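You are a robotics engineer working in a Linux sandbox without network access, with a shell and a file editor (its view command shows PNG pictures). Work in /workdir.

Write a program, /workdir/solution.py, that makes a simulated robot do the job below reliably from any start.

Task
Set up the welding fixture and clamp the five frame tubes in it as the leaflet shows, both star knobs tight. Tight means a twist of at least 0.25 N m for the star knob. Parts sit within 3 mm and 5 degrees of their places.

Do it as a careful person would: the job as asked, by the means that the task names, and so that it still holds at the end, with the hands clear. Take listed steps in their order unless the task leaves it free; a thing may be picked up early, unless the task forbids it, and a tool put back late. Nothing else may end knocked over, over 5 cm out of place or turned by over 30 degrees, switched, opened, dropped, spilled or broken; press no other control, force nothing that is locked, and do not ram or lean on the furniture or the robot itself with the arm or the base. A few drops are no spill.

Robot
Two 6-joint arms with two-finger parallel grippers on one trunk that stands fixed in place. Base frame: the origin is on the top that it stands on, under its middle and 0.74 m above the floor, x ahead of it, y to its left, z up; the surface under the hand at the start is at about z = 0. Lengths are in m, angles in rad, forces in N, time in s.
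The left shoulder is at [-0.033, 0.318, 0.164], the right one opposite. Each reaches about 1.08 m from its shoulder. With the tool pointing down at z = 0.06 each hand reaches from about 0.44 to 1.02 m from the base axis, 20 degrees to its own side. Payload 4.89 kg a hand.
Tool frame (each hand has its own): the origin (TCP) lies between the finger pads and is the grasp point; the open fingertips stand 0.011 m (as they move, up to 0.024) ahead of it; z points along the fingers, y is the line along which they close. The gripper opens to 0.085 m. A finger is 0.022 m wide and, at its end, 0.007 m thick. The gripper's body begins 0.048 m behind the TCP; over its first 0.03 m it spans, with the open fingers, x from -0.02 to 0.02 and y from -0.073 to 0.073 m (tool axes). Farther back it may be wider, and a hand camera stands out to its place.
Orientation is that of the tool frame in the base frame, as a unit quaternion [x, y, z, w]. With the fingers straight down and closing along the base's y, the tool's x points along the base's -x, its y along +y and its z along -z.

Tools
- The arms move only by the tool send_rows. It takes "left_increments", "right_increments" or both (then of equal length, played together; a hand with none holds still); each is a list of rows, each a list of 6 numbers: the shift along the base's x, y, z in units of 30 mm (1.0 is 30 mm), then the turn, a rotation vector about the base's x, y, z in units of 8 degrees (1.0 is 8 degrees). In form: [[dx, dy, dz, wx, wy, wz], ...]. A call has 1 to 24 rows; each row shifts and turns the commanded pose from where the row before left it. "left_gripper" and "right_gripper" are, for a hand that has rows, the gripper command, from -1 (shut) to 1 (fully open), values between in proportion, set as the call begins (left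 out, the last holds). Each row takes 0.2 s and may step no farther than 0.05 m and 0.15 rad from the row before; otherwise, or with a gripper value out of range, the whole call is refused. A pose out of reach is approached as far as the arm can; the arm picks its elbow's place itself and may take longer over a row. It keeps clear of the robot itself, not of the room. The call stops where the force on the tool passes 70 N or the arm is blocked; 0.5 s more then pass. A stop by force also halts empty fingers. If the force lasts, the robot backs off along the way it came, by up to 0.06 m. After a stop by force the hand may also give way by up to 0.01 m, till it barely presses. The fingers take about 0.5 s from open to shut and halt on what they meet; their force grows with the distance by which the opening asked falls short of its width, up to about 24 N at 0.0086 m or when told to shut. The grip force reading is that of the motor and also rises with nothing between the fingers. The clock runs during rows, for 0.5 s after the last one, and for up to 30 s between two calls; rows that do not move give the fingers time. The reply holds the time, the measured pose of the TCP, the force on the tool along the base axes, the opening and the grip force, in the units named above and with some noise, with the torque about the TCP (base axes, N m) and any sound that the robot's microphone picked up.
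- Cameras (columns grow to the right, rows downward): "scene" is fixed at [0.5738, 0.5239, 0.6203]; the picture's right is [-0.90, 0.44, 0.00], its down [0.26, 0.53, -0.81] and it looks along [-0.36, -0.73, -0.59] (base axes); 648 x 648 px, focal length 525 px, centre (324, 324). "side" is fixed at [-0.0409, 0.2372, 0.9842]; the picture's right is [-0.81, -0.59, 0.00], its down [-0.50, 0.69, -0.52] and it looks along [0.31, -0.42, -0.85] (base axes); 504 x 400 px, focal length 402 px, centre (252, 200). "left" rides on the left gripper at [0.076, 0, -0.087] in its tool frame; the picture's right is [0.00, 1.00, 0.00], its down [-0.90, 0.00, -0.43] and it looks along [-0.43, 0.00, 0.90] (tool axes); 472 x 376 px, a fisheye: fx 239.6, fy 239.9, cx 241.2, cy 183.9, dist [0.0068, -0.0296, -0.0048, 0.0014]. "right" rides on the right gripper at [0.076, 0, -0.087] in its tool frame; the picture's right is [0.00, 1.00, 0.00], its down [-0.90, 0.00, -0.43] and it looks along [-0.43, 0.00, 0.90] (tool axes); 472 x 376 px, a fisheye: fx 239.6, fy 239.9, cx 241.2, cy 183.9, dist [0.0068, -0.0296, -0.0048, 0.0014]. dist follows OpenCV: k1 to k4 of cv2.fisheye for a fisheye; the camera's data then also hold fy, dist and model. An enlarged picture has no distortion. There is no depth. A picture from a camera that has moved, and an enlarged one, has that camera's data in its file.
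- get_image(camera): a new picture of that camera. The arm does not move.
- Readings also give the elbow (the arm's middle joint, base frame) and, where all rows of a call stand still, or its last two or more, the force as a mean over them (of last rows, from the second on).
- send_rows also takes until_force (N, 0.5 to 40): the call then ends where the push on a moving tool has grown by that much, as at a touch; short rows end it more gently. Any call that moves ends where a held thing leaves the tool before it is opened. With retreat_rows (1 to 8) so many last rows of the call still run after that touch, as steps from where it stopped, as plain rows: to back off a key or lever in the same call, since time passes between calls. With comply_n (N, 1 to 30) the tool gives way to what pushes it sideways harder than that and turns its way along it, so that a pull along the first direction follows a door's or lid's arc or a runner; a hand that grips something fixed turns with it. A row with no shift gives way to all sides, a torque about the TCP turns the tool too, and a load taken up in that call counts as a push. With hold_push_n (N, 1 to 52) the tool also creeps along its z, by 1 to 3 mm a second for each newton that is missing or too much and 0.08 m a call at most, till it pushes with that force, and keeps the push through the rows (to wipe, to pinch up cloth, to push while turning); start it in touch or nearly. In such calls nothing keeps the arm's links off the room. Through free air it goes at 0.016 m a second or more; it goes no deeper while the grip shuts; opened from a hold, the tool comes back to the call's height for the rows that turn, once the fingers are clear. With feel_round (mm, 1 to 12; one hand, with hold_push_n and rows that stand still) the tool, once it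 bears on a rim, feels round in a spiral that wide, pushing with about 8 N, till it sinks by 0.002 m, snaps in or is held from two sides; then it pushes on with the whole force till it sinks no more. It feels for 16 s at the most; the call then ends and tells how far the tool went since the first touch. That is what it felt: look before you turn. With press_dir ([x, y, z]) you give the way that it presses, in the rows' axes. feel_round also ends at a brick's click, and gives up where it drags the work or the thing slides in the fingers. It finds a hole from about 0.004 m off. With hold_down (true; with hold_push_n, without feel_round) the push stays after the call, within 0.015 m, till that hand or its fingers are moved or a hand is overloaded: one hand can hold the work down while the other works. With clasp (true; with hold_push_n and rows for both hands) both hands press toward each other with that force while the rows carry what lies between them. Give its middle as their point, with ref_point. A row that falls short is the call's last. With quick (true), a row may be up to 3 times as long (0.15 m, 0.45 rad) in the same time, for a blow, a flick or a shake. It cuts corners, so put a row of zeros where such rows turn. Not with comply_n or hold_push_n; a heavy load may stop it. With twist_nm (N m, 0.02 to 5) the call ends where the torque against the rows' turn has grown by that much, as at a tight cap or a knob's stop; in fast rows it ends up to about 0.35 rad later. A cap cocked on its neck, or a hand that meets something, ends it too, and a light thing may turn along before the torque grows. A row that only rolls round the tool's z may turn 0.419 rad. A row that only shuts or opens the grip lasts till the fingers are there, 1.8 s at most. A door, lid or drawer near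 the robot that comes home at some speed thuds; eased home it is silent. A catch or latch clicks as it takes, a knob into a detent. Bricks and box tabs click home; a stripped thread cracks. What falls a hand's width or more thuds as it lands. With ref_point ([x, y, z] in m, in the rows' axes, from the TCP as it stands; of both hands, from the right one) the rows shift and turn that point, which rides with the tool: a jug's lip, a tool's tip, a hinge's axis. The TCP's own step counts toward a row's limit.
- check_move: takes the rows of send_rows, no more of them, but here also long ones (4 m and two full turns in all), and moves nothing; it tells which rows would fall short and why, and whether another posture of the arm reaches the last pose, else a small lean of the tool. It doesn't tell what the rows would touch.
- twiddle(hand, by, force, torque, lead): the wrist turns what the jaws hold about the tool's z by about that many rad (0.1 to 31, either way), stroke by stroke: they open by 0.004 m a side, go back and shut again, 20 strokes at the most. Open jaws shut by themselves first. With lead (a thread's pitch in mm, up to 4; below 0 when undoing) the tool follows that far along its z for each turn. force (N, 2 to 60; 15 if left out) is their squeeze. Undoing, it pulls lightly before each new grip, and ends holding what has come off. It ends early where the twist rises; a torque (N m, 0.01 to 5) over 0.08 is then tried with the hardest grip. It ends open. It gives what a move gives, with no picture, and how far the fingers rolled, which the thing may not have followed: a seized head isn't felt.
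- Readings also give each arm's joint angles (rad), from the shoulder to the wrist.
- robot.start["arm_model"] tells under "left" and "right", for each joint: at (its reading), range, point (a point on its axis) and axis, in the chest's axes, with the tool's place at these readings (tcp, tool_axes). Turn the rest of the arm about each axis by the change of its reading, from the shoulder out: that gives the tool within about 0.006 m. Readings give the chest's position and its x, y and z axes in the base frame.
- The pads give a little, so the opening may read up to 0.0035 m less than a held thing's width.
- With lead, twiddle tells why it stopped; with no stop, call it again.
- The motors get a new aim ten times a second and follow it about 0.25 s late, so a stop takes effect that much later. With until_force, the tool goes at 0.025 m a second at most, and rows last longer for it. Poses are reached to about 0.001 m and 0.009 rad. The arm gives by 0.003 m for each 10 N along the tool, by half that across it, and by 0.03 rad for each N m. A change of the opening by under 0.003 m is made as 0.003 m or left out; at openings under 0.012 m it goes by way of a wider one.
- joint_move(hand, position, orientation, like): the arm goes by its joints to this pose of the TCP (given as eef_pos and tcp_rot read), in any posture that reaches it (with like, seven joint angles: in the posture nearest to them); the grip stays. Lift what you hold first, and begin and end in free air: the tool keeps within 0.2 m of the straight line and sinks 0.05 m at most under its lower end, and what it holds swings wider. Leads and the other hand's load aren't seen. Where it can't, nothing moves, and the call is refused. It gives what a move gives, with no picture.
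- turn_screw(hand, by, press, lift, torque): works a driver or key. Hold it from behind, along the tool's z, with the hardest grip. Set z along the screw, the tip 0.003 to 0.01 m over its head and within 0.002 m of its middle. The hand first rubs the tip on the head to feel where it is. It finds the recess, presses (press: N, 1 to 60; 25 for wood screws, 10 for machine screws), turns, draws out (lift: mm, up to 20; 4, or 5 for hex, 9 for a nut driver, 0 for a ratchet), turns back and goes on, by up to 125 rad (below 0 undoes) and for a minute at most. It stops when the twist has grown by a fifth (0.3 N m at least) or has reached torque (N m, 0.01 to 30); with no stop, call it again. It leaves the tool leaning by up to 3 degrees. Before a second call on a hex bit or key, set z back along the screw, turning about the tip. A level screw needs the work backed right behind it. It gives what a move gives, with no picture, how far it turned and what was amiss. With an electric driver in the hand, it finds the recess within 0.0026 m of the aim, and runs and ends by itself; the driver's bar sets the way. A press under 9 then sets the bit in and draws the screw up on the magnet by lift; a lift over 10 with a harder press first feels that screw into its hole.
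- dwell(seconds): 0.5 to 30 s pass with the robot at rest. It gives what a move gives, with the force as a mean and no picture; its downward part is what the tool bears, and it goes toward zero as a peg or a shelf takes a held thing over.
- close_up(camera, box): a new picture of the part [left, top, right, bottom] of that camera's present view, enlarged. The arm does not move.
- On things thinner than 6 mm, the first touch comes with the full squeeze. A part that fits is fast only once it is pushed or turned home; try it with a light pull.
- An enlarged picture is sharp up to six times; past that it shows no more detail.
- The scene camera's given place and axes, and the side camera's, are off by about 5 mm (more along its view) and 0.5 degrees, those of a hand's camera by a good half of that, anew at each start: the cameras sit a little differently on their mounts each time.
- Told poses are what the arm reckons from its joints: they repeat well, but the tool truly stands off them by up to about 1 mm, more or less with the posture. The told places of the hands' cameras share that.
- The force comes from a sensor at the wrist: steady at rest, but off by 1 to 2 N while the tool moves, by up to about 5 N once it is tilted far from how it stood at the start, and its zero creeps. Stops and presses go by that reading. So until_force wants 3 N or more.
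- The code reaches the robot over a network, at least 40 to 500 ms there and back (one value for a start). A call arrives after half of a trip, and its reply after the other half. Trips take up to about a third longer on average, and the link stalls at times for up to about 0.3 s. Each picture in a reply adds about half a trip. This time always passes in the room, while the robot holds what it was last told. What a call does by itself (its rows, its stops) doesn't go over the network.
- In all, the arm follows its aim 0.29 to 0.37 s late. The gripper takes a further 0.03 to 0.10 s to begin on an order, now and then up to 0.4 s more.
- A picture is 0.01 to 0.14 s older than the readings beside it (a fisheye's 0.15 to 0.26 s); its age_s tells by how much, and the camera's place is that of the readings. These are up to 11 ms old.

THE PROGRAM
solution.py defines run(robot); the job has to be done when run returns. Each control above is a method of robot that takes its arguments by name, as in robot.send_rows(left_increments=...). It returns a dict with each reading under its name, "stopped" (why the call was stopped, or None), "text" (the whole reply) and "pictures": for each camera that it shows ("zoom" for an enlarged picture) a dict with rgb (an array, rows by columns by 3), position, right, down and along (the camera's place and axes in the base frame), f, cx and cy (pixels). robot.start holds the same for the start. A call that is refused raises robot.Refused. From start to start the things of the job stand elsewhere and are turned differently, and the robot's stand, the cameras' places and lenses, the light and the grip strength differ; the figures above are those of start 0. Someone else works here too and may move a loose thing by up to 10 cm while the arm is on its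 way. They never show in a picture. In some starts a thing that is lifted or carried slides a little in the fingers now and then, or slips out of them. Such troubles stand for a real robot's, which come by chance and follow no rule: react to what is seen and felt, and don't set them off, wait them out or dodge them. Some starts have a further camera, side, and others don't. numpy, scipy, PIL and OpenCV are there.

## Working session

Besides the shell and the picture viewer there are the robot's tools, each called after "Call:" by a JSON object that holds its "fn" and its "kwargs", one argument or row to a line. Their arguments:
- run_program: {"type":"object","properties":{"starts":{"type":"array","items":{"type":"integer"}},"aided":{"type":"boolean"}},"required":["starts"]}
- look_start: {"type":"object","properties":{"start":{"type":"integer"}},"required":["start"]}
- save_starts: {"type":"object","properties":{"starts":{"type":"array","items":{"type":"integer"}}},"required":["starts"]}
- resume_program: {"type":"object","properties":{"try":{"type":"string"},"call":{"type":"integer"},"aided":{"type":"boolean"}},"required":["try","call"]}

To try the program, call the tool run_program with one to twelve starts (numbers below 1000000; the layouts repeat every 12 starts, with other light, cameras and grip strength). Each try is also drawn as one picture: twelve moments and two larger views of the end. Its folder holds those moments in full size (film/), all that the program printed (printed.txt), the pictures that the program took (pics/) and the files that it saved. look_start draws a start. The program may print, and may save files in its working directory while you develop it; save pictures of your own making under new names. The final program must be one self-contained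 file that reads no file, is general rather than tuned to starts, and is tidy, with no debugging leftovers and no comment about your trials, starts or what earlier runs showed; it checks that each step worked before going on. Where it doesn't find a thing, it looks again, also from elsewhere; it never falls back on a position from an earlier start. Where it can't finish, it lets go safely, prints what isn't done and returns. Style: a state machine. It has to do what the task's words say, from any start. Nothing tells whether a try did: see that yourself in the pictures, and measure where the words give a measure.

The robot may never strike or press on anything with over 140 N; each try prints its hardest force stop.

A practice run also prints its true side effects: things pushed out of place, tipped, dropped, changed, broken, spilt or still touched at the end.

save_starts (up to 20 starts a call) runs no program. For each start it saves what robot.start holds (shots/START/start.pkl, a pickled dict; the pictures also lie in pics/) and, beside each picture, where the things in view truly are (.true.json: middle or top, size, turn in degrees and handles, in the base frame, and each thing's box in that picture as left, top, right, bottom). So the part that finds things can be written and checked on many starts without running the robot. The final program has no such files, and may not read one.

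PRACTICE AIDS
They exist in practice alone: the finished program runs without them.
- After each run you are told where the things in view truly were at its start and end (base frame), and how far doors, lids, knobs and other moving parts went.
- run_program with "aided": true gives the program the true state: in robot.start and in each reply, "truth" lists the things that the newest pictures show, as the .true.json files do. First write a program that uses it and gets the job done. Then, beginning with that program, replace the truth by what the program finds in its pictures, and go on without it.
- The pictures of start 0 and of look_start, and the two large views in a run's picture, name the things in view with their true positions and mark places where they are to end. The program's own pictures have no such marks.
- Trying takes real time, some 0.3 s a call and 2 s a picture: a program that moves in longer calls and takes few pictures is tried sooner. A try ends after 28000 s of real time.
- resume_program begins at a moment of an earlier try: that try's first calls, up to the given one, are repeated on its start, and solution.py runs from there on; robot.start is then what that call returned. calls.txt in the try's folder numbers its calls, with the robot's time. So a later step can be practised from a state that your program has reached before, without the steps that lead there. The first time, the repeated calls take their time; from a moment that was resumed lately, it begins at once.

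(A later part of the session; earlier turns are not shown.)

```bash
cd /workdir; cat src/90_job.py
```

```text
# ------------------------------------------------------------------ the job

MOST_STEPS = 900
MOST_TROUBLES = 40
MOST_SURVEYS = 6
KNOB_LIFTS = np.linspace(0, KNOB.entry, 3)
CALIBRATION_VIEWS = ((-0.03, -0.13, DOWN, 0.0), (0.05, -0.13, leaning(1.57, 0.3), 1.57), (0, 0, leaning(0, 0.5), 0.0),
                     (0.05, 0.13, DOWN, -1.57), (-0.03, 0.13, leaning(-1.57, 0.3), -2.8))


def patch(x, y, z, radius):
    """Points spread over a level square."""
    span = np.linspace(-radius, radius, 5)
    return np.array([(x + a, y + b, z) for a in span for b in span])


def outer_points(kind, pose):
    """The points of a part that a look from above should see."""
    points = apply(pose, kind.skin)
    return points[points[:, 2] > np.median(points[:, 2]) - 0.001]


def ways_on(kind):
    """How a part may sit at its place: a bar can swivel on its stud, and a knob ride high on it."""
    if kind is KNOB:
        return [turn(Z * yaw, Z * lift) for yaw in np.radians((0, 20, 40)) for lift in KNOB_LIFTS]
    return [turn(Z * yaw) for yaw in np.radians(np.arange(-40, 41, 8))] if kind is BAR else [UPRIGHT]


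def misplacement(kind, pose, place):
    """How far and by what angle a part is off a place."""
    shift = length(apply(pose, kind.middle) - apply(place, kind.middle))
    if kind in (PIN, WASHER, KNOB):
        lean = angle(pose[:3, 2], place[:3, 2])
        return shift, min(lean, np.pi - lean) if kind is WASHER else lean
    return shift, min(length(difference(pose, place @ like)[1]) for like in kind.alike)


def fits(kind, pose, place):
    shift, turned = misplacement(kind, pose, place)
    return shift < 0.0025 and turned < 0.07


class Job:
    """A state machine: each state is a method that acts, checks, and returns the next state."""

    def __init__(self, robot):
        self.robot, self.work = robot, Workplace(robot)
        self.planner = Planner(self.work)
        self.places = leaflet_places()
        self.plan = None                # the transfer under way
        self.tug = None                 # or else the drag that has to go before it
        self.place = None               # the place that has just been filled
        self.views = []                 # the latest close views
        self.fresh = []                 # the parts that were found in them
        self.seen = None                # the part's pose as the hand last saw it
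        self.down = None                # which way was down in the tool's frame as the part was lifted
        self.empty_torque = None        # at the wrist, before the part was taken
        self.gauged = False
        self.lost = None                # (kind, spot) of a part that is not where it was
        self.misses = []                # parts that could not be had where they seemed to be
        self.dragged = []               # the kinds of the parts that have been dragged
        self.attempts = 0               # failed ones in this transfer
        self.setbacks = 0               # troubles since the last success or survey
        self.steps = self.troubles = self.surveys = 0

    def run(self):
        state = self.find_fixture
        while state:
            state = self.step(state)

    def step(self, state):
        endings = (self.let_go, self.finish, self.report)
        self.steps += 1
        if state not in endings and (self.steps > MOST_STEPS or self.troubles > MOST_TROUBLES):
            return self.let_go
        try:
            return state()
        except (Trouble, self.robot.Refused) as trouble:
            print(f"{state.__name__}: {trouble}")
            self.troubles += 1
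            self.setbacks += 1
            return endings[endings.index(state) + 1] if state in endings else self.recover

    # ---- getting to know the bench

    def find_fixture(self):
        work = self.work
        for height, hand in itertools.product((0.42, 0.52), work.hands):
            for y in np.array([-0.45, -0.2, 0.05, -0.7]) * hand.arm.mirror[1]:
                work.call_on(hand)
                work.travel(hand, tool_down((0.38, y, height)))
                plate, share = find_plate(work.snap(hand, patch(0.42, y, 0, 0.3)))
                if share > 0.8:
                    work.plate = plate
                    work.choose_parking()
                    return self.calibrate
        print("The fixture plate was not found.")
        return self.finish

    def calibrate(self):
        """Each hand measures the plate and its own camera's mount."""
        work = self.work
        for hand in [hand for hand in work.hands if hand.plate is None]:
            views = [work.look(apply(work.plate, HOLES[length(HOLES - (x, y, 0)) < 0.11] + 0.002 * Z), 0.22, hand,
                               margin=0.02, sight=sight, yaw=yaw) for x, y, sight, yaw in CALIBRATION_VIEWS]
            views = [view for view in views if view]
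            if len(views) > 1:
                plate, share = calibrate(hand.camera, views, work.plate, Solids(work.furniture()))
                if share < 0.8:
                    raise Trouble("the plate's holes do not fit the pictures")
                hand.plate = plate
                work.plate = turn(Z * difference(np.eye(4), plate)[1][2], (*plate[:2, 3], PLATE_TOP))
        ready = [hand for hand in work.hands if hand.plate is not None]
        if not ready:
            raise Trouble("no hand can get a good look at the plate")
        for hand in work.hands:
            if hand.plate is None:
                hand.plate, hand.camera.grey = work.plate, ready[0].camera.grey
        return self.survey

    def survey(self):
        """Look the whole bench over, each time from another side, for the parts that are not known."""
        work, views = self.work, []
        sight = leaning(2.1 * self.surveys, 0.35) if self.surveys else DOWN
        self.surveys, self.setbacks, self.lost, self.views, self.fresh = self.surveys + 1, 0, None, [], []
        standing = Solids(surroundings(work.plate) + mast())
        for row, y in enumerate(np.linspace(0.5, -0.5, 6)):
            for x in (-0.28, -0.05, 0.2)[::1 if row % 2 else -1]:
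                points = apply(work.plate, patch(x, y, -0.02, 0.11))
                points = points[standing.distance(points) > 0]
                if len(points) > 3:
                    points[:, 2] = ground(work.plate, points) + 0.02
                    views.append(work.look(points, 0.36, margin=0.08, sight=sight))
        views = [view for view in views if view]
        corners = apply(work.plate, [(x, y, 0) for x in BENCH[0] for y in BENCH[1]])
        chart = Chart(corners.min(0)[:2], corners.max(0)[:2], work.plate)
        self.trust(self.take_stock(views, chart, SURE if self.surveys > 1 else FOUND))
        return self.choose

    def search(self):
        """Look from all sides at the spot where a part went missing."""
        work, (kind, spot) = self.work, self.lost
        points = patch(spot[0], spot[1], 0, 0.07)
        points[:, 2] = ground(work.plate, points) + 0.03
        sights = [DOWN] + [leaning(azimuth, 0.5) for azimuth in np.arange(3) * 2.1 + 0.9 * self.troubles]
        views = [work.look(points, 0.28 + kind.size / 2, margin=0.08 + kind.size / 2, sight=sight) for sight in sights]
        self.views, self.lost, reach = [view for view in views if view], None, 0.2 + kind.size
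        self.fresh = self.take_stock(self.views, Chart(spot[:2] - reach, spot[:2] + reach, work.plate), SURE)
        found = sum(part.kind is kind and not self.doubts(part) for part in work.parts) == kind.count
        return self.choose if found or self.surveys >= MOST_SURVEYS else self.survey

    def take_stock(self, views, chart, sure):
        """Forget loose parts that are gone or in doubt. Returns the missing ones that are found."""
        work, found = self.work, []
        for part in [part for part in work.parts if part.place is None and chart.covers(part.middle)]:
            near, solids = showing(views, part.kind, part.pose), Solids(work.things(but=part))
            in_sight = any(view.sees(outer_points(part.kind, part.pose), solids).all() for view in near)
            if self.doubts(part) or in_sight and refined(part.kind, part.pose, near, solids).score < 0.5 * part.score:
                work.parts.remove(part)
        for kind in KINDS:
            missing = kind.count - sum(part.kind is kind for part in work.parts)
            if missing:
                guesses = [work.plate @ place.pose @ way for place in self.wanted(kind) for way in ways_on(kind)]
                parts = find_parts(kind, missing, views, chart, work.plate, work.things(), guesses, self.misses, sure)
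                work.parts += parts
                found += [part for part in parts if not self.adopt(part)]
        return found

    def adopt(self, part):
        """Leave a part where it is found if that is its place."""
        for place in self.wanted(part.kind):
            pose = self.work.plate @ place.pose
            if any(fits(part.kind, part.pose, shifted(pose, Z * lift)) for lift in KNOB_LIFTS * (part.kind is KNOB)):
                part.pose, part.place, place.part, place.doubted = pose, place, part, True
                return True
        return False

    def forget(self, part):
        """Have a part searched for."""
        self.work.parts.remove(part)
        if part.place:
            part.place.part = None
        self.lost = part.kind, part.middle

    def miss(self, part):
        """Have a part searched for, and hold it against its spot that it could not be had there."""
        self.misses.append(replace(part))
        self.forget(part)

    def doubts(self, part):
        return times_missed(part, self.misses) > 2

    def trust(self, parts):
        self.misses = [miss for miss in self.misses if not any(times_missed(part, [miss]) for part in parts)]

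    # ---- one transfer

    def open_places(self):
        """The places that the leaflet's present step still has to fill."""
        waiting = [place for place in self.places if not place.done]
        return [place for place in waiting if place.step == waiting[0].step]

    def wanted(self, kind):
        return [place for place in self.open_places() if place.kind is kind and place.part is None]

    def choose(self):
        """Decide what comes next. Whatever lies astray on the plate is cleared first."""
        work, places = self.work, self.open_places()
        self.plan, self.attempts = None, 0
        if not places:
            return self.finish
        if self.setbacks > 5 and self.surveys < MOST_SURVEYS:
            return self.survey
        self.place = next((place for place in places if place.part), None)
        if self.place:
            return self.tighten if self.place.kind is KNOB else self.verify
        loose = [part for part in work.parts if part.place is None]
        astray = [part for part in loose if over(PLATE, work.plate, part.middle)]
        due = [part for part in loose if part.kind is places[0].kind]
        parts = astray[:1] or [part for part in due if part in self.fresh] or due
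        if not parts:
            print(f"No {places[0].kind.name} is known.")
            return self.survey if self.surveys < MOST_SURVEYS else self.finish
        self.plan = self.planner.best(parts, self.wanted(parts[0].kind), work.hands)
        part = self.plan.part if self.plan else parts[0]
        if part not in self.fresh:
            if self.plan is None:
                self.forget(part)
            return self.inspect if self.plan else self.search
        awkward = self.plan is None or times_missed(part, self.misses) % 3 == 2
        return self.way_round(part) if awkward else self.approach

    def way_round(self, part):
        """The state that follows when a part is hard to get at: it is dragged, or a stop pin by it is pulled."""
        self.tug = self.planner.tug(part)
        if self.tug is None or self.dragged.count(part.kind) > 1:
            for place in self.places:
                if place.kind is PIN and place.done and length(place.part.middle - part.middle) < 0.06:
                    plan = self.planner.relay(place.part, [], self.work.hands)
                    if plan:
                        self.plan, place.part, place.done = plan, None, False
                        plan.part.place, plan.part.score = None, FOUND
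                        self.trust([part])
                        return self.inspect
        if self.plan is None and self.tug is None:
            self.miss(part)
            raise Trouble(f"no hand can get hold of the {part.kind.name}")
        return self.drag if self.tug else self.approach

    def drag(self):
        """Draw a part that cannot be gripped where it lies to a better spot, and look for it there."""
        work, tug, self.plan = self.work, self.tug, None
        work.call_on(tug.hand)
        tug.hand.grip(NARROW)
        work.travel(tug.hand, tug.berth.hover)
        work.spurned.append((tug.hand, tug.berth.pose))
        self.dragged.append(tug.part.kind)
        self.miss(tug.part)
        draw_along(tug)
        self.trust([tug.part])
        self.lost, self.troubles = (tug.part.kind, tug.part.middle + tug.way), self.troubles + 1
        if tug.hand.line(shifted(tug.hand.aim, Z * tug.berth.lift), until_force=15):
            raise Trouble("the hand caught on something as it rose")
        work.rise(tug.hand)
        return self.search

    def inspect(self):
        """Look at the part closely, for it may have been moved, and plan anew with what is seen."""
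        work, hand, part = self.work, self.plan.hand, self.plan.part
        kind, pick = part.kind, self.plan.pick.pose
        view = work.look(outer_points(kind, part.pose), 0.2 + kind.size, hand, margin=0.08,
                         sight=leaning(np.arctan2(pick[1, 1], pick[0, 1]), 0.3),
                         yaw=np.arctan2(-pick[1, 0], -pick[0, 0]))
        if view is None:
            raise Trouble(f"the {hand.name} hand cannot get a look at the {kind.name}")
        seen = refined(kind, part.pose, [view], Solids(work.things(but=part)))
        if seen.score < max(FOUND, 0.75 * part.score) or misplacement(kind, seen.pose, part.pose)[0] > 0.01:
            self.plan = None
            self.forget(part)
            raise Trouble(f"the {kind.name} does not show as it did")
        part.pose, self.views, self.fresh = seen.pose, [view], [part]
        self.plan = self.planner.plan(hand, part, [self.plan.goal], self.plan.cost + 3)
        return self.approach if self.plan else self.choose

    def approach(self):
        """Hover over the part and measure it once more from there."""
        work, plan = self.work, self.plan
        hand, part, kind = plan.hand, plan.part, plan.part.kind
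        work.call_on(hand)
        hand.grip(plan.pick.opening)
        work.travel(hand, plan.pick.hover)
        points = outer_points(kind, part.pose)
        points = points[length(points - plan.pick.pose[:3, 3]) < 0.09]
        view = work.snap(hand, widened(points, 0.02))
        solids = Solids(work.things(but=part))
        play = NEARLY_LYING if kind is BLOCK else LYING
        self.seen = fit(kind, part.pose, self.views + [view], solids, play, reaches=(0.004, 0.002, 0.001))
        self.views, self.fresh = [], []
        if score(kind, self.seen, [view], solids) < 0.45 * part.score:
            raise Trouble(f"the {kind.name} does not show where it should be")
        return self.grasp

    def grasp(self):
        work, plan = self.work, self.plan
        hand, part = plan.hand, plan.part
        target = self.seen @ plan.grip
        above_it = shifted(target, 0.028 * unit(Z - target[2, 1] * target[:3, 1]))
        hand.line(shifted(above_it, Z * (plan.pick.lift - 0.028)))
        self.empty_torque = hand.wrist_torque
        if hand.line(above_it, until_force=6) or hand.line(target, step=0.003, until_force=5):
            short = hand.pose[2, 3] - target[2, 3]
            if short > 0.003:
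                raise Trouble(f"the fingers met something {1000 * short:.0f} mm above the {part.kind.name}")
            hand.line(shifted(hand.aim, Z * 0.0012))
        hand.grip(0)
        if abs(hand.width - plan.width) > 0.005:
            raise Trouble(f"the fingers shut to {1000 * hand.width:.0f} mm on the {part.kind.name}")
        work.parts.remove(part)
        shift, vector = difference(np.eye(4), inverse(target) @ hand.pose)      # the pads centre the part
        part.pose = inverse(plan.grip @ turn(vector * Y, shift * (X + Z)))
        hand.held, hand.held_width = part, hand.width
        self.down, self.gauged = -hand.pose[2, :3], False
        return self.lift

    def lift(self):
        """Lift the part into free air. One that does not come as it should is left where it was."""
        hand, kind, pick = self.plan.hand, self.plan.part.kind, self.plan.pick
        lying = hand.aim @ hand.held.pose
        lifted, *onward = (shifted(lying, offset) for offset in pick.way_out)
        stuck = hand.lower(lifted, 25, step=0.01)
        if stuck or kind is LONG_TUBE and imbalance(hand, self.empty_torque) > 0.02:
            hand.lower(lying, 12, step=0.003)
            self.open_hand(hand, pick.opening, hand.load)
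            raise Trouble(f"the {kind.name} {'is stuck' if stuck else 'hangs out of balance'}")
        if any(hand.lower(pose, 6) for pose in onward):
            raise Trouble(f"the {kind.name} met something as it was drawn out")
        return self.carry

    def carry(self):
        self.work.travel(self.plan.hand, self.plan.drop.hover)
        self.plan.hand.check_hold()
        return self.seat if self.gauged else self.gauge

    def gauge(self):
        """See whether the part has slid in the fingers, and allow for it."""
        work, plan = self.work, self.plan
        hand, part, kind = plan.hand, plan.part, plan.part.kind
        points = apply(hand.load, kind.skin)
        view = work.snap(hand, widened(points[length(points - hand.pose[:3, 3]) < 0.1], 0.012))
        hand.check_hold()
        pose = slide(kind, hand.load, view, (self.down, -hand.pose[2, :3]))
        self.gauged = True
        if pose is None:
            return self.seat
        pitch = length(difference(hand.load, pose)[1])
        part.pose = inverse(hand.pose) @ pose
        print(f"The {kind.name} has slid in the fingers.")
        if plan.place:
            plan.place.doubted = True
        if plan.place is None or pitch < 0.1:
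            self.plan = self.planner.plan(hand, part, [plan.goal], plan.cost + 3) or plan
        return self.put_aside if self.plan is plan else self.carry

    def put_aside(self):
        """Put the held part on the bench to take it afresh: back where it lay, if that was on the bench."""
        hand, part, plate = self.plan.hand, self.plan.part, self.work.plate
        plan = None
        if self.plan.place and apply(self.seen, part.kind.corners)[:, 2].min() < 0.002:
            plan = self.planner.plan(hand, part, [Goal(inverse(plate) @ self.seen[None])], 2 * DEAREST)
        plan = plan or self.planner.relay(part, self.wanted(part.kind), [hand])
        if plan is None:
            print(f"There is no spot to put the {part.kind.name} down.")
            return self.let_go
        self.plan, self.attempts = plan, 0
        return self.carry

    def seat(self):
        plan = self.plan
        hand, kind = plan.hand, plan.part.kind
        target = hand.plate @ plan.target
        if plan.place is None:
            set_down(hand, target)
        elif kind in TUBES:
            outward = hand.plate[:3, :3] @ np.sign(plan.target[:3, 3] * (1, 1, 0))
            leans = np.sign(hand.pose[:3, 2] @ target[:3, 2] + 1e-9)
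            lay_tube(hand, target, outward, leans * (-1) ** self.attempts)
        elif kind is KNOB:
            start_thread(hand, target, feel=self.attempts > 0)
        else:
            push_home(hand, target)
        return self.release

    def release(self):
        plan = self.plan
        height = height_over(plan.hand, plan.hand.plate @ plan.target)
        self.open_hand(plan.hand, plan.drop.opening, self.work.plate @ plan.target)
        if plan.place:
            plan.part.place, plan.place.part = plan.place, plan.part
            plan.place.doubted |= abs(height) > FLUSH
        if plan.hand.line(shifted(plan.hand.aim, Z * plan.drop.lift), until_force=15):
            raise Trouble("the hand caught on something as it rose")
        return self.choose

    def open_hand(self, hand, opening, pose):
        """Let go of the held part, which stays at that pose."""
        hand.grip(opening)
        hand.take_bearings()
        part, hand.held = hand.held, None
        part.pose = pose
        self.work.parts.append(part)

    def verify(self):
        """See that the part is in its place."""
        work, place = self.work, self.place
        part, kind = place.part, place.kind
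        view = work.look(outer_points(kind, part.pose), 0.17 + kind.size, margin=0.03)
        if view is None:
            raise Trouble(f"no hand can get a look at the {kind.name}")
        plate = next(hand.plate for hand in work.hands if hand.camera is view.camera)
        target = plate @ inverse(work.plate) @ part.pose
        seen = refined(kind, target, [view], Solids(work.things(but=part)))
        if seen.score < FOUND or not fits(kind, seen.pose, target):
            self.forget(part)
            raise Trouble(f"the {kind.name} does not show in its place")
        return self.tamp if place.doubted and kind.probes else self.tick_off

    def tamp(self):
        """Press a part that may have jammed on its way in, and feel that it is down. If not, it is seated anew."""
        work, place, part = self.work, self.place, self.place.part
        for _ in range(3):
            heights = []
            for probe in part.kind.probes:
                hand, spot = self.planner.tamper(part, probe)
                work.call_on(hand)
                hand.grip(NARROW)
                work.travel(hand, spot.hover)
                heights.append(press_down(hand, hand.plate @ inverse(work.plate) @ spot.pose))
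                hand.line(spot.hover)
            if max(heights) < 0.002:
                return self.tick_off
        part.pose, part.score, part.place, place.part = shifted(part.pose, Z * np.mean(heights)), FOUND, None, None
        raise Trouble(f"the {part.kind.name} stands {1000 * max(heights):.0f} mm too high")

    def tick_off(self):
        self.place.done, self.setbacks = True, 0
        return self.choose

    def tighten(self):
        """Turn a knob that has been started on its stud until it is tight."""
        work, place = self.work, self.place
        hand, spot = self.planner.wrench(place)
        work.call_on(hand)
        hand.grip(spot.opening)
        work.travel(hand, spot.hover)
        try:
            if hand.line(spot.pose, step=0.005, until_force=6):
                raise Trouble("the fingers met something above the knob")
            screw_down(hand)
            check_knob(hand, hand.plate @ place.pose)
        except Trouble:
            self.forget(place.part)
            raise
        work.rise(hand)
        return self.tick_off

    # ---- when something goes wrong, and at the end

    def get_clear(self, hand):
        """Find out whether a hand still holds its part, and lift it."""
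        hand.follow([hand.aim] * 2)
        hand.aim = hand.pose
        if hand.held and not hand.holds():
            self.lost = hand.held.kind, self.work.whereabouts(hand.held)
            hand.held = self.plan = None
        if not hand.held and hand.opening == 0:
            hand.grip(hand.width + 0.012)
        self.work.rise(hand)

    def recover(self):
        """Get clear and take the job up again."""
        work = self.work
        for hand in work.hands:
            self.get_clear(hand)
        if work.plate is None:
            return self.find_fixture
        if any(hand.plate is None for hand in work.hands):
            return self.calibrate
        plan = self.plan
        if plan and plan.hand.held:
            self.attempts, self.gauged = self.attempts + 1, False
            if plan.place and self.attempts < 2 + (plan.part.kind in TUBES):
                return self.carry
            work.spurned.append((plan.hand, plan.drop.pose))
            return self.put_aside
        if plan and plan.part.place is None:
            work.spurned.append((plan.hand, plan.pick.pose))
            self.miss(plan.part)
        self.plan = None
        return self.search if self.lost else self.choose

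    def let_go(self):
        """The job cannot be finished: set down gently what is held."""
        for hand in self.work.hands:
            self.get_clear(hand)
            if hand.held:
                plan = self.planner.relay(hand.held, [], [hand])
                if plan:
                    with suppress(Trouble):
                        self.work.travel(hand, plan.drop.hover)
                hand.line(shifted(hand.aim, -Z * hand.aim[2, 3]), step=0.004, until_force=4)
                self.open_hand(hand, hand.width + 0.012, hand.load)
        return self.finish

    def finish(self):
        for hand in self.work.hands:
            self.work.rise(hand)
            self.work.park(hand)
        return self.report

    def report(self):
        undone = [place.label for place in self.places if not place.done]
        print("Not done: " + "; ".join(undone) if undone else "The fixture is set up and both knobs are tight.")


def run(robot):
    Job(robot).run()
```

```bash
cd /workdir; cat src/10_head.py src/20_things.py
```

```text
"""Set up the welding fixture as its leaflet shows and tighten both star knobs.

The hand cameras find the plate and the parts, a small planner picks grips and
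collision-free paths, and every part is seated by touch and checked by sight.
The job itself is the state machine `Job` at the end of this file.
"""
import heapq
import itertools
from contextlib import contextmanager, suppress
from dataclasses import dataclass, field, replace
from functools import cache, cached_property

import cv2
import numpy as np
from scipy import ndimage, optimize, special
from scipy.spatial.transform import Rotation

X, Y, Z = np.eye(3)
HANDS = ("right", "left")


class Trouble(Exception):
    """A step did not work; the state machine decides what follows."""


# ------------------------------------------------------------------ frames


def frame(position=(0, 0, 0), rotation=None):
    """A 4 x 4 pose."""
    pose = np.eye(4)
    pose[:3, 3] = position
    if rotation is not None:
        pose[:3, :3] = rotation
    return pose


def turn(vector, position=(0, 0, 0)):
    """The pose at a position that is turned by a rotation vector."""
    return frame(position, Rotation.from_rotvec(vector).as_matrix())


def turn_about(point, vector):
    """The motion that turns by a rotation vector about a point."""
    return turn(vector, point) @ frame(-np.asarray(point))


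def shifted(pose, offset):
    """A pose, or a stack of poses, moved in the base frame."""
    result = np.array(pose)
    result[..., :3, 3] += offset
    return result


def inverse(pose):
    return frame(-pose[:3, 3] @ pose[:3, :3], pose[:3, :3].T)


def apply(pose, points):
    return np.asarray(points) @ pose[:3, :3].T + pose[:3, 3]


def unit(vector):
    return vector / np.maximum(np.linalg.norm(vector, axis=-1, keepdims=True), 1e-12)


def length(vector):
    return np.linalg.norm(vector, axis=-1)


def angle(a, b):
    return np.arccos(np.clip(np.sum(unit(a) * unit(b), axis=-1), -1, 1))


def nearest_axis(direction):
    k = np.argmax(np.abs(direction))
    return np.eye(3)[k] * np.sign(direction[k])


def difference(start, end):
    """The shift and the rotation vector, in base axes, from one pose to another."""
    rotation = Rotation.from_matrix(end[:3, :3] @ start[:3, :3].T)
    return end[:3, 3] - start[:3, 3], rotation.as_rotvec()


def between(start, end, share):
    shift, vector = difference(start, end)
    return shifted(turn_about(start[:3, 3], share * vector) @ start, share * shift)


def swing(a, b):
    """The shortest rotation vector that takes direction a to direction b."""
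    return unit(np.cross(a, b)) * angle(a, b)


# ------------------------------------------------------------------ solids


@dataclass
class Prism:
    """A box along its own z with rounded side edges; a cylinder if fully rounded."""

    pose: np.ndarray
    half: tuple
    radius: float = 0.0
    bevel: tuple = (0.0, 0.0)
    colour: str = ""

    def moved(self, pose):
        return replace(self, pose=pose @ self.pose)

    def ring(self, z, inset=0.0):
        a, b = self.half[0] - self.radius, self.half[1] - self.radius
        steps = 1 if self.radius == 0 else 3 if a > 0 else 7
        points = []
        for k, (sx, sy) in enumerate(((1, 1), (-1, 1), (-1, -1), (1, -1))):
            for t in (k + np.linspace(0, 1, steps)) * np.pi / 2:
                r = self.radius - inset
                points.append((sx * a + r * np.cos(t), sy * b + r * np.sin(t), z))
        return apply(self.pose, points)

    def corners(self):
        h, (low, high) = self.half[2], self.bevel
        rings = [self.ring(-h, low), self.ring(h, high)]
        rings += [self.ring(z) for z, cut in ((low - h, low), (h - high, high)) if cut]
        return np.vstack(rings)


def box(xs, ys, zs, rounding=0.0):
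    low, high = np.array([xs, ys, zs]).T
    return Prism(frame((low + high) / 2), tuple((high - low) / 2), rounding, (0.6 * rounding,) * 2)


def painted(colour, prisms):
    return [replace(prism, colour=colour) for prism in prisms]


def cylinder(x, y, radius, zs, bevel=(0.0, 0.0)):
    return Prism(frame((x, y, np.mean(zs))), (radius, radius, np.ptp(zs) / 2), radius, bevel)


def rod(a, b, radius):
    """The cylinder that encloses a capsule."""
    a, b = np.asarray(a, float), np.asarray(b, float)
    pose = turn(swing(Z, b - a), (a + b) / 2)
    return Prism(pose, (radius, radius, length(b - a) / 2 + radius), radius)


class Solids:
    """A set of prisms, for distances and lines of sight."""

    def __init__(self, prisms):
        self.prisms = list(prisms)
        poses = np.array([p.pose for p in self.prisms]).reshape(-1, 4, 4)
        self.axes, self.middle = poses[:, :3, :3], poses[:, :3, 3]
        self.half = np.array([p.half for p in self.prisms]).reshape(-1, 3)
        self.radius = np.array([p.radius for p in self.prisms])

    def of_colour(self, colour):
        return Solids(p for p in self.prisms if p.colour == colour)

    def distance(self, points, within=0.1):
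        """Signed distance of each point from the nearest solid, up to a limit."""
        flat = np.reshape(points, (-1, 3))
        nearest = np.full(len(flat), within)
        extent = np.einsum("kij,kj->ki", np.abs(self.axes), self.half) + within
        low, high = self.middle - extent, self.middle + extent
        for k in np.flatnonzero(np.all((low < flat.max(0, initial=-9)) & (high > flat.min(0, initial=9)), axis=1)):
            near = np.flatnonzero(np.all((flat > low[k]) & (flat < high[k]), axis=1))
            d = np.abs((flat[near] - self.middle[k]) @ self.axes[k]) - self.half[k]
            a, b, along = d[:, 0] + self.radius[k], d[:, 1] + self.radius[k], d[:, 2]
            across = _corner_distance(a, b) - self.radius[k]
            nearest[near] = np.minimum(nearest[near], _corner_distance(across, along))
        return nearest.reshape(np.shape(points)[:-1])

    def first_hit(self, origin, directions):
        """How far each ray goes before it meets a solid."""
        nearest = np.full(len(directions), np.inf)
        for axes, middle, half, radius in zip(self.axes, self.middle, self.half, self.radius):
            start, way = (origin - middle) @ axes, directions @ axes + 1e-12
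            a, b = (-half - start) / way, (half - start) / way
            enter, leave = np.minimum(a, b).max(1), np.maximum(a, b).min(1)
            if radius == half[0]:
                speed = np.sum(way[:, :2] ** 2, axis=1)
                closest = -way[:, :2] @ start[:2] / speed
                chord = np.sqrt(np.maximum(closest ** 2 + (radius ** 2 - start[:2] @ start[:2]) / speed, 0))
                enter, leave = np.maximum(enter, closest - chord), np.minimum(leave, closest + chord)
            nearest = np.where((enter < leave) & (enter > 0), np.minimum(nearest, enter), nearest)
        return nearest


def _corner_distance(a, b):
    return np.hypot(np.maximum(a, 0), np.maximum(b, 0)) + np.minimum(np.maximum(a, b), 0)


def first_ball_hit(origin, directions, balls):
    """How far each ray goes before it meets one of the balls (x, y, z, radius)."""
    offset = balls[:, :3] - origin
    along = directions @ offset.T
    inside = balls[:, 3] ** 2 - (np.sum(offset ** 2, axis=1) - along ** 2)
    depth = along - np.sqrt(np.maximum(inside, 0))
    return np.where((inside > 0) & (depth > 0), depth, np.inf).min(1)


# ------------------------------------------------------------------ the parts


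@dataclass(eq=False)
class Kind:
    """A kind of part, in its own frame."""

    name: str
    count: int
    colour: str
    body: list                  # the prisms that show the colour
    grips: list                 # (point, closing axis, width, cost)
    depths: tuple               # where the fingertips may end from a grip point (ahead, aside), best first
    rests: list                 # turns in which it can lie on the bench, the handiest first
    alike: list                 # turns that leave it as it was
    period: float               # its shape repeats with this angle when seen from above
    pegs: list = field(default_factory=list)
    bore: float = 0.0
    entry: float = 0.0          # how far it goes into its holes or down its stud
    usual: int = 1              # so many of its rests are common
    trim: tuple = ()            # pieces of another colour, each as a Kind
    probes: tuple = ()          # over these points it is pressed if it may have jammed

    def __post_init__(self):
        self.body = painted(self.colour, self.body)
        self.hulls = [p.corners() for p in self.body]
        self.corners = np.vstack(self.hulls + [p.corners() for p in self.pegs])
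        shown = np.vstack(self.hulls)
        self.middle = (shown.min(0) + shown.max(0)) / 2
        self.size = length(self.corners - self.middle).max()
        self.skin, self.bulk = self._points(0.022), self._points(0.006)
        self.rests = [self.grounded(rest) for rest in self.rests]
        # (point, normal, whether it shows the colour): these tell top from bottom
        self.marks = [(np.r_[apply(peg.pose, X * (peg.radius - 0.003))[:2], z], normal, normal[2] > 0)
                      for peg in self.pegs
                      for z, normal in ((self.corners[:, 2].min(), -Z), (shown[:, 2].max(), Z))]

    def _points(self, spacing):
        """Points spread over the surface."""
        points = []
        for prism in self.body + self.pegs:
            axes = [np.linspace(-h, h, 2 + int(2 * h / spacing)) for h in prism.half]
            grid = np.array(list(itertools.product(*axes)))
            grid = grid[np.any(np.abs(grid) == prism.half, axis=1)]
            core = np.subtract(prism.half[:2], prism.radius)
            beyond = grid[:, :2] - np.clip(grid[:, :2], -core, core)            # into the rounded edges
            grid[:, :2] += unit(beyond) * np.abs(beyond).max(1, keepdims=True) - beyond
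            points.append(apply(prism.pose, grid))
        return np.vstack(points)

    def balls(self, pose):
        """The surface as balls for the collision check."""
        return np.c_[apply(pose, self.skin), np.zeros(len(self.skin))]

    def coloured(self, up):
        """The corners of the convex pieces that show the colour. Glossy parts show it only on top."""
        flat_on_top = np.abs(up[:2] if self in TUBES else up[2]).max() > 0.85
        if self is WASHER and abs(up[2]) < 0.3:
            return [hull[hull @ up > 0.008] for hull in self.hulls]
        if self.colour not in ("steel", "black") or not flat_on_top:
            return self.hulls
        heights = [hull @ nearest_axis(up) for hull in self.hulls]
        return [hull[h > h.max() - 0.0022] for hull, h in zip(self.hulls, heights)]

    def grounded(self, pose):
        """The pose moved up or down until its lowest corner is at zero."""
        return shifted(pose, -Z * apply(pose, self.corners)[:, 2].min())

    def resting(self, rest, yaw, x, y, floor):
        """Its pose with the middle over (x, y), lying on a floor of that height."""
        pose = turn(yaw * Z) @ rest
        middle = apply(pose, self.middle)
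        return shifted(pose, (x - middle[0], y - middle[1], floor))


class Lobes(Prism):
    """Two opposite lobes of a knob's star."""

    def ring(self, z, inset=0.0):
        t = np.radians(np.linspace((-30, 150), (30, 210), 9)).T.ravel()
        r = 0.022 + 0.002 * np.cos(6 * t) - inset
        return apply(self.pose, np.c_[r * np.cos(t), r * np.sin(t), np.full(len(t), z)])


def _spins(count):
    return [turn(Z * 2 * np.pi * k / count) for k in range(count)]


def _either_way_up(count):
    return [flip @ spin for flip in (UPRIGHT, FLIP) for spin in _spins(count)]


def _spokes(count):
    return [np.array([np.cos(t), np.sin(t), 0]) for t in np.arange(count) * np.pi / count]


def _tube(name, count, size, stations):
    grips = [(s * Z, axis, 0.025, 220 * size * abs(s)) for s in stations for axis in (X, Y)]
    return Kind(name, count, "steel", [Prism(np.eye(4), (0.0125, 0.0125, size / 2), 0.003)],
                grips, DEEP, [ON_SIDE], _either_way_up(4), np.pi, probes=(0.35 * size * Z, -0.35 * size * Z))


UPRIGHT, ON_SIDE, FLIP = np.eye(4), turn(X * np.pi / 2), turn(X * np.pi)
DEEP = ((0.007, 0), (0.004, 0), (0, 0))
DEAREST = 9.0                   # a transfer that costs more goes by way of the bench
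SHALLOW = ((0.0026, 0), (0.001, 0.006), (0.001, -0.006), (-0.0003, 0.0075), (-0.0003, -0.0075))

ANGLE = [box((-0.012, 0.062), (-0.012, 0.012), (0, 0.022), 0.002),
         box((-0.012, 0.012), (-0.012, 0.062), (0, 0.022), 0.002)]
PEGS = Kind("pegs", 4, "steel", [cylinder(x, y, 0.0078, (-0.014, 0), (0.002, 0)) for x, y in ((0.05, 0), (0, 0.05))],
            [], (), [], [], 0.0, pegs=ANGLE)
BLOCK = Kind(
    "corner block", 4, "red", ANGLE,
    [(s * along + 0.011 * Z, across, 0.024, 40 * abs(s - 0.03))
     for along, across in ((X, Y), (Y, X)) for s in (0.03, 0.036, 0.043, 0.05)]
    + [(0.036 * along + 0.011 * Z, unit(across - slope * Z), 0.024 + 0.014 * slope, DEAREST + 5 * slope)
       for along, across in ((X, Y), (Y, X)) for slope in (0.12, 0.24)],
    DEEP, [turn(np.radians(16.7) * unit(X - Y)), ON_SIDE, turn(-Y * np.pi / 2), FLIP], [UPRIGHT], 2 * np.pi,
    pegs=PEGS.body, entry=0.014, trim=(PEGS,), probes=(0.05 * X, 0.05 * Y))
LONG_TUBE = _tube("long tube", 2, 0.325, (0, -0.02, 0.02, -0.04, 0.04))
SHORT_TUBE = _tube("short tube", 3, 0.124, (0, -0.015, 0.015, -0.033, 0.033))
PIN = Kind(
    "stop pin", 4, "brass",
    [cylinder(0, 0, 0.012, (0, 0.038), (0, 0.002)), cylinder(0, 0, 0.0078, (-0.014, 0), (0.002, 0))],
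    [(z * Z, axis, 0.024, cost) for z, cost in ((0.02, 0), (0.029, 0.3)) for axis in _spokes(12)]
    + [(0.012 * Z, Z, 0.052, 2)],
    ((0.007, 0), (0.003, 0)), [UPRIGHT, ON_SIDE, FLIP], _spins(24), 0.0, entry=0.014, usual=2, probes=(0 * Z,))
BAR = Kind(
    "clamp bar", 2, "blue", [box((-0.09, 0.09), (-0.014, 0.014), (-0.005, 0.005), 0.0015)],
    [(s * X, Y, 0.028, 25 * abs(s) + 2000 * s ** 2 * (abs(s) > 0.03)) for s in np.arange(-4, 5) * 0.015]
    + [(0.02 * side * X, Z, 0.01, DEAREST) for side in (1, -1)],
    SHALLOW, [UPRIGHT, turn(X * np.radians(66)), ON_SIDE], _either_way_up(2), np.pi, bore=0.006, entry=0.027)
WASHER = Kind(
    "thick washer", 2, "steel", [cylinder(0, 0, 0.014, (-0.004, 0.004))],
    [(np.zeros(3), axis, 0.028, 0) for axis in _spokes(12)],
    SHALLOW, [UPRIGHT, ON_SIDE], _either_way_up(24), 0.0, bore=0.0065, entry=0.017)
STAR = [Lobes(spin @ frame(0.022 * Z), (0.024, 0.01, 0.008), 0.01, (0.001, 0.001)) for spin in _spins(6)[:3]]
HUB = Kind("hub", 2, "brass", [cylinder(0, 0, 0.011, (0, 0.014))], [], (), [ON_SIDE], [], 0.0, pegs=STAR)
KNOB = Kind(
    "star knob", 2, "black", STAR,
    [(0.022 * Z, axis, 0.043, 0) for axis in _spokes(6)[1::2]] + [(0.022 * Z, axis, 0.048, 2) for axis in _spokes(3)]
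    + [(0.005 * Z, axis, 0.022, 3) for axis in _spokes(12)] + [(0.015 * Z, Z, 0.03, 3)]
    + [(apply(spin, (0.019, 0, 0.022)), apply(spin, unit(Z - slope * X)), 0.016 + 0.012 * slope, 4 + 8 * slope)
       for spin in _spins(6) for slope in (0, 0.3)],
    DEEP, [UPRIGHT, turn(X * np.radians(55)), ON_SIDE, FLIP], _spins(24), np.pi / 3,
    pegs=HUB.body, entry=0.0105, trim=(HUB,))
KINDS = (BLOCK, LONG_TUBE, SHORT_TUBE, PIN, BAR, WASHER, KNOB)
TUBES = (LONG_TUBE, SHORT_TUBE)
PLUGS = (BLOCK, PIN)            # these may stand in holes


@dataclass(eq=False)
class Part:
    kind: Kind
    pose: np.ndarray
    score: float = 0.0
    place: object = None        # where it has been built in

    @property
    def middle(self):
        return apply(self.pose, self.kind.middle)

    def prisms(self):
        return [p.moved(self.pose) for p in self.kind.body + self.kind.pegs]


# ------------------------------------------------------------------ the fixture
# The plate's frame lies in the middle of its top, x across it toward the leaflet.

PLATE_TOP = 0.040
HOLE_RADIUS = 0.008
STUDS = (-0.075, 0.075)
STUD_TOP = 0.052
THREAD_PITCH = 0.0015
HOLES = np.array([(0.05 * i, 0.05 * j + 0.025, 0) for i in range(-2, 3) for j in range(-4, 4)
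                  if i or j not in (-2, 1)])
BETWEEN_HOLES = np.array([(0.05 * i + 0.025, 0.05 * j, 0) for i in range(-2, 2) for j in range(-3, 4)])
PLATE = ((-0.125, 0.125), (-0.2, 0.2))
BENCH = ((-0.455, 0.340), (-0.600, 0.660))
RACK = ((-0.141, 0.126), (0.229, 0.442))
RACK_TOP = 0.018


@dataclass(eq=False)
class Place:
    """Where a part belongs, in the plate's frame."""

    step: int
    kind: Kind
    pose: np.ndarray
    label: str
    part: Part = None
    doubted: bool = False       # its part has not been felt to go all the way down
    done: bool = False


def leaflet_places():
    """The places in the order of the leaflet's steps."""
    along_x, along_y = turn(Y * np.pi / 2), turn(X * np.pi / 2)
    corners = ((1, -1, 1), (1, 1, 2), (-1, -1, 0), (-1, 1, 3))
    steps = [
        (2, BLOCK, [turn(Z * quarter * np.pi / 2, (0.1 * i, 0.175 * j, 0)) for i, j, quarter in corners]),
        (3, LONG_TUBE, [shifted(along_y, (x, 0, 0.0125)) for x in (0.075, -0.075)]),
        (4, SHORT_TUBE, [shifted(along_x, (0, y, 0.0125)) for y in (-0.15, 0.15)]),
        (5, PIN, [frame((0, y, 0)) for y in (-0.125, -0.025, 0.025, 0.125)]),
        (6, SHORT_TUBE, [shifted(along_x, (0, 0, 0.0125))]),
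        (7, BAR, [frame((0, y, 0.030)) for y in STUDS]),
        (8, WASHER, [frame((0, y, 0.039)) for y in STUDS]),
        (9, KNOB, [frame((0, y, 0.043)) for y in STUDS]),
    ]
    return [Place(step, kind, pose, f"step {step}, {kind.name} {n} of {len(poses)}")
            for step, kind, poses in steps for n, pose in enumerate(poses, 1)]


def over(area, plate, xy):
    """Which of the spots (x, y) lie over an area of the plate's frame."""
    local = (np.asarray(xy)[..., :2] - plate[:2, 3]) @ plate[:2, :2]
    low, high = np.transpose(area)
    return np.all((local > low) & (local < high), axis=-1)


def ground(plate, xy):
    """The height of the bench, the rack or the plate at spots (x, y)."""
    return plate[2, 3] - PLATE_TOP + PLATE_TOP * over(PLATE, plate, xy) + RACK_TOP * over(RACK, plate, xy)


def _board(ys, foot, top):
    """A leaflet that leans from its foot (x, z) to its top (x, z), with the stand behind it."""
    (x0, z0), (x1, z1) = foot, top
    lean = turn(Y * np.arctan2(x1 - x0, z1 - z0), (x0, 0, z0))
    return box((0, 0.02), ys, (0, np.hypot(x1 - x0, z1 - z0))).moved(lean)


def fixture(plate):
    """The plate with its lugs and studs, and the parts rack."""
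    low = -PLATE_TOP
    prisms = painted("black", [box(*PLATE, (low, 0)), box((-0.02, 0.02), (-0.22, 0.22), (low, low + 0.004))])
    prisms += painted("steel", [box(*RACK, (low, low + RACK_TOP))] + [
        cylinder(0, y, radius, (0, top)) for y in STUDS for radius, top in ((0.005, STUD_TOP), (0.009, 0.005))])
    return [p.moved(plate) for p in prisms]


def surroundings(plate):
    """What stands round the fixture and has to be left alone."""
    low = -PLATE_TOP
    plinth = box((0.138, 0.35), (-0.225, 0.225), (low, low + 0.052))
    prisms = [replace(plinth, colour="blue"),
              _board((-0.198, 0.198), (0.146, 0.012), (0.32, 0.31)),          # leaflet
              box((0.2, 0.33), (-0.14, 0.14), (0, 0.2)),
              box((0.342, 0.6), (-2, 2), (low, 2)),                         # walls
              box((-1, 0.6), (1.33, 2), (low, 2)),
              box((-1.8, -0.55), (0.8, 1.4), (low, 0.2)),                   # cabinet
              box((-0.172, 0.008), (0.523, 0.675), (low, low + 0.035)),     # tray
              box((-0.17, 0.02), (0.68, 1.1), (low, low + 0.14)),           # next jobs
              _board((0.595, 1.0), (0.12, low), (0.29, 0.26)),
              box((0.18, 0.3), (0.595, 1.0), (low, 0.08)),
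              box((-0.16, 0.05), (-1.3, -0.755), (low, low + 0.08)),
              _board((-1.3, -0.74), (0.08, low), (0.27, 0.25))]
    return [p.moved(plate) for p in prisms]


def mast():
    """The camera mast in the middle of the robot's stand."""
    return [cylinder(0, 0, 0.047, (0, 0.075)), box((-0.09, 0.05), (-0.05, 0.05), (0.06, 0.12)),
            rod((0, 0, 0.12), (-0.15, 0, 0.9), 0.025), rod((-0.02, 0, 0.22), (-0.15, 0, 0.9), 0.045)]


UNSEEN_BENCH = [box((0.32, 1), (-2, 2), (0, 0.24)), box((0.7, 1), (-2, 2), (0, 2)), box((-1, 1), (0.72, 2), (0, 2))]
```

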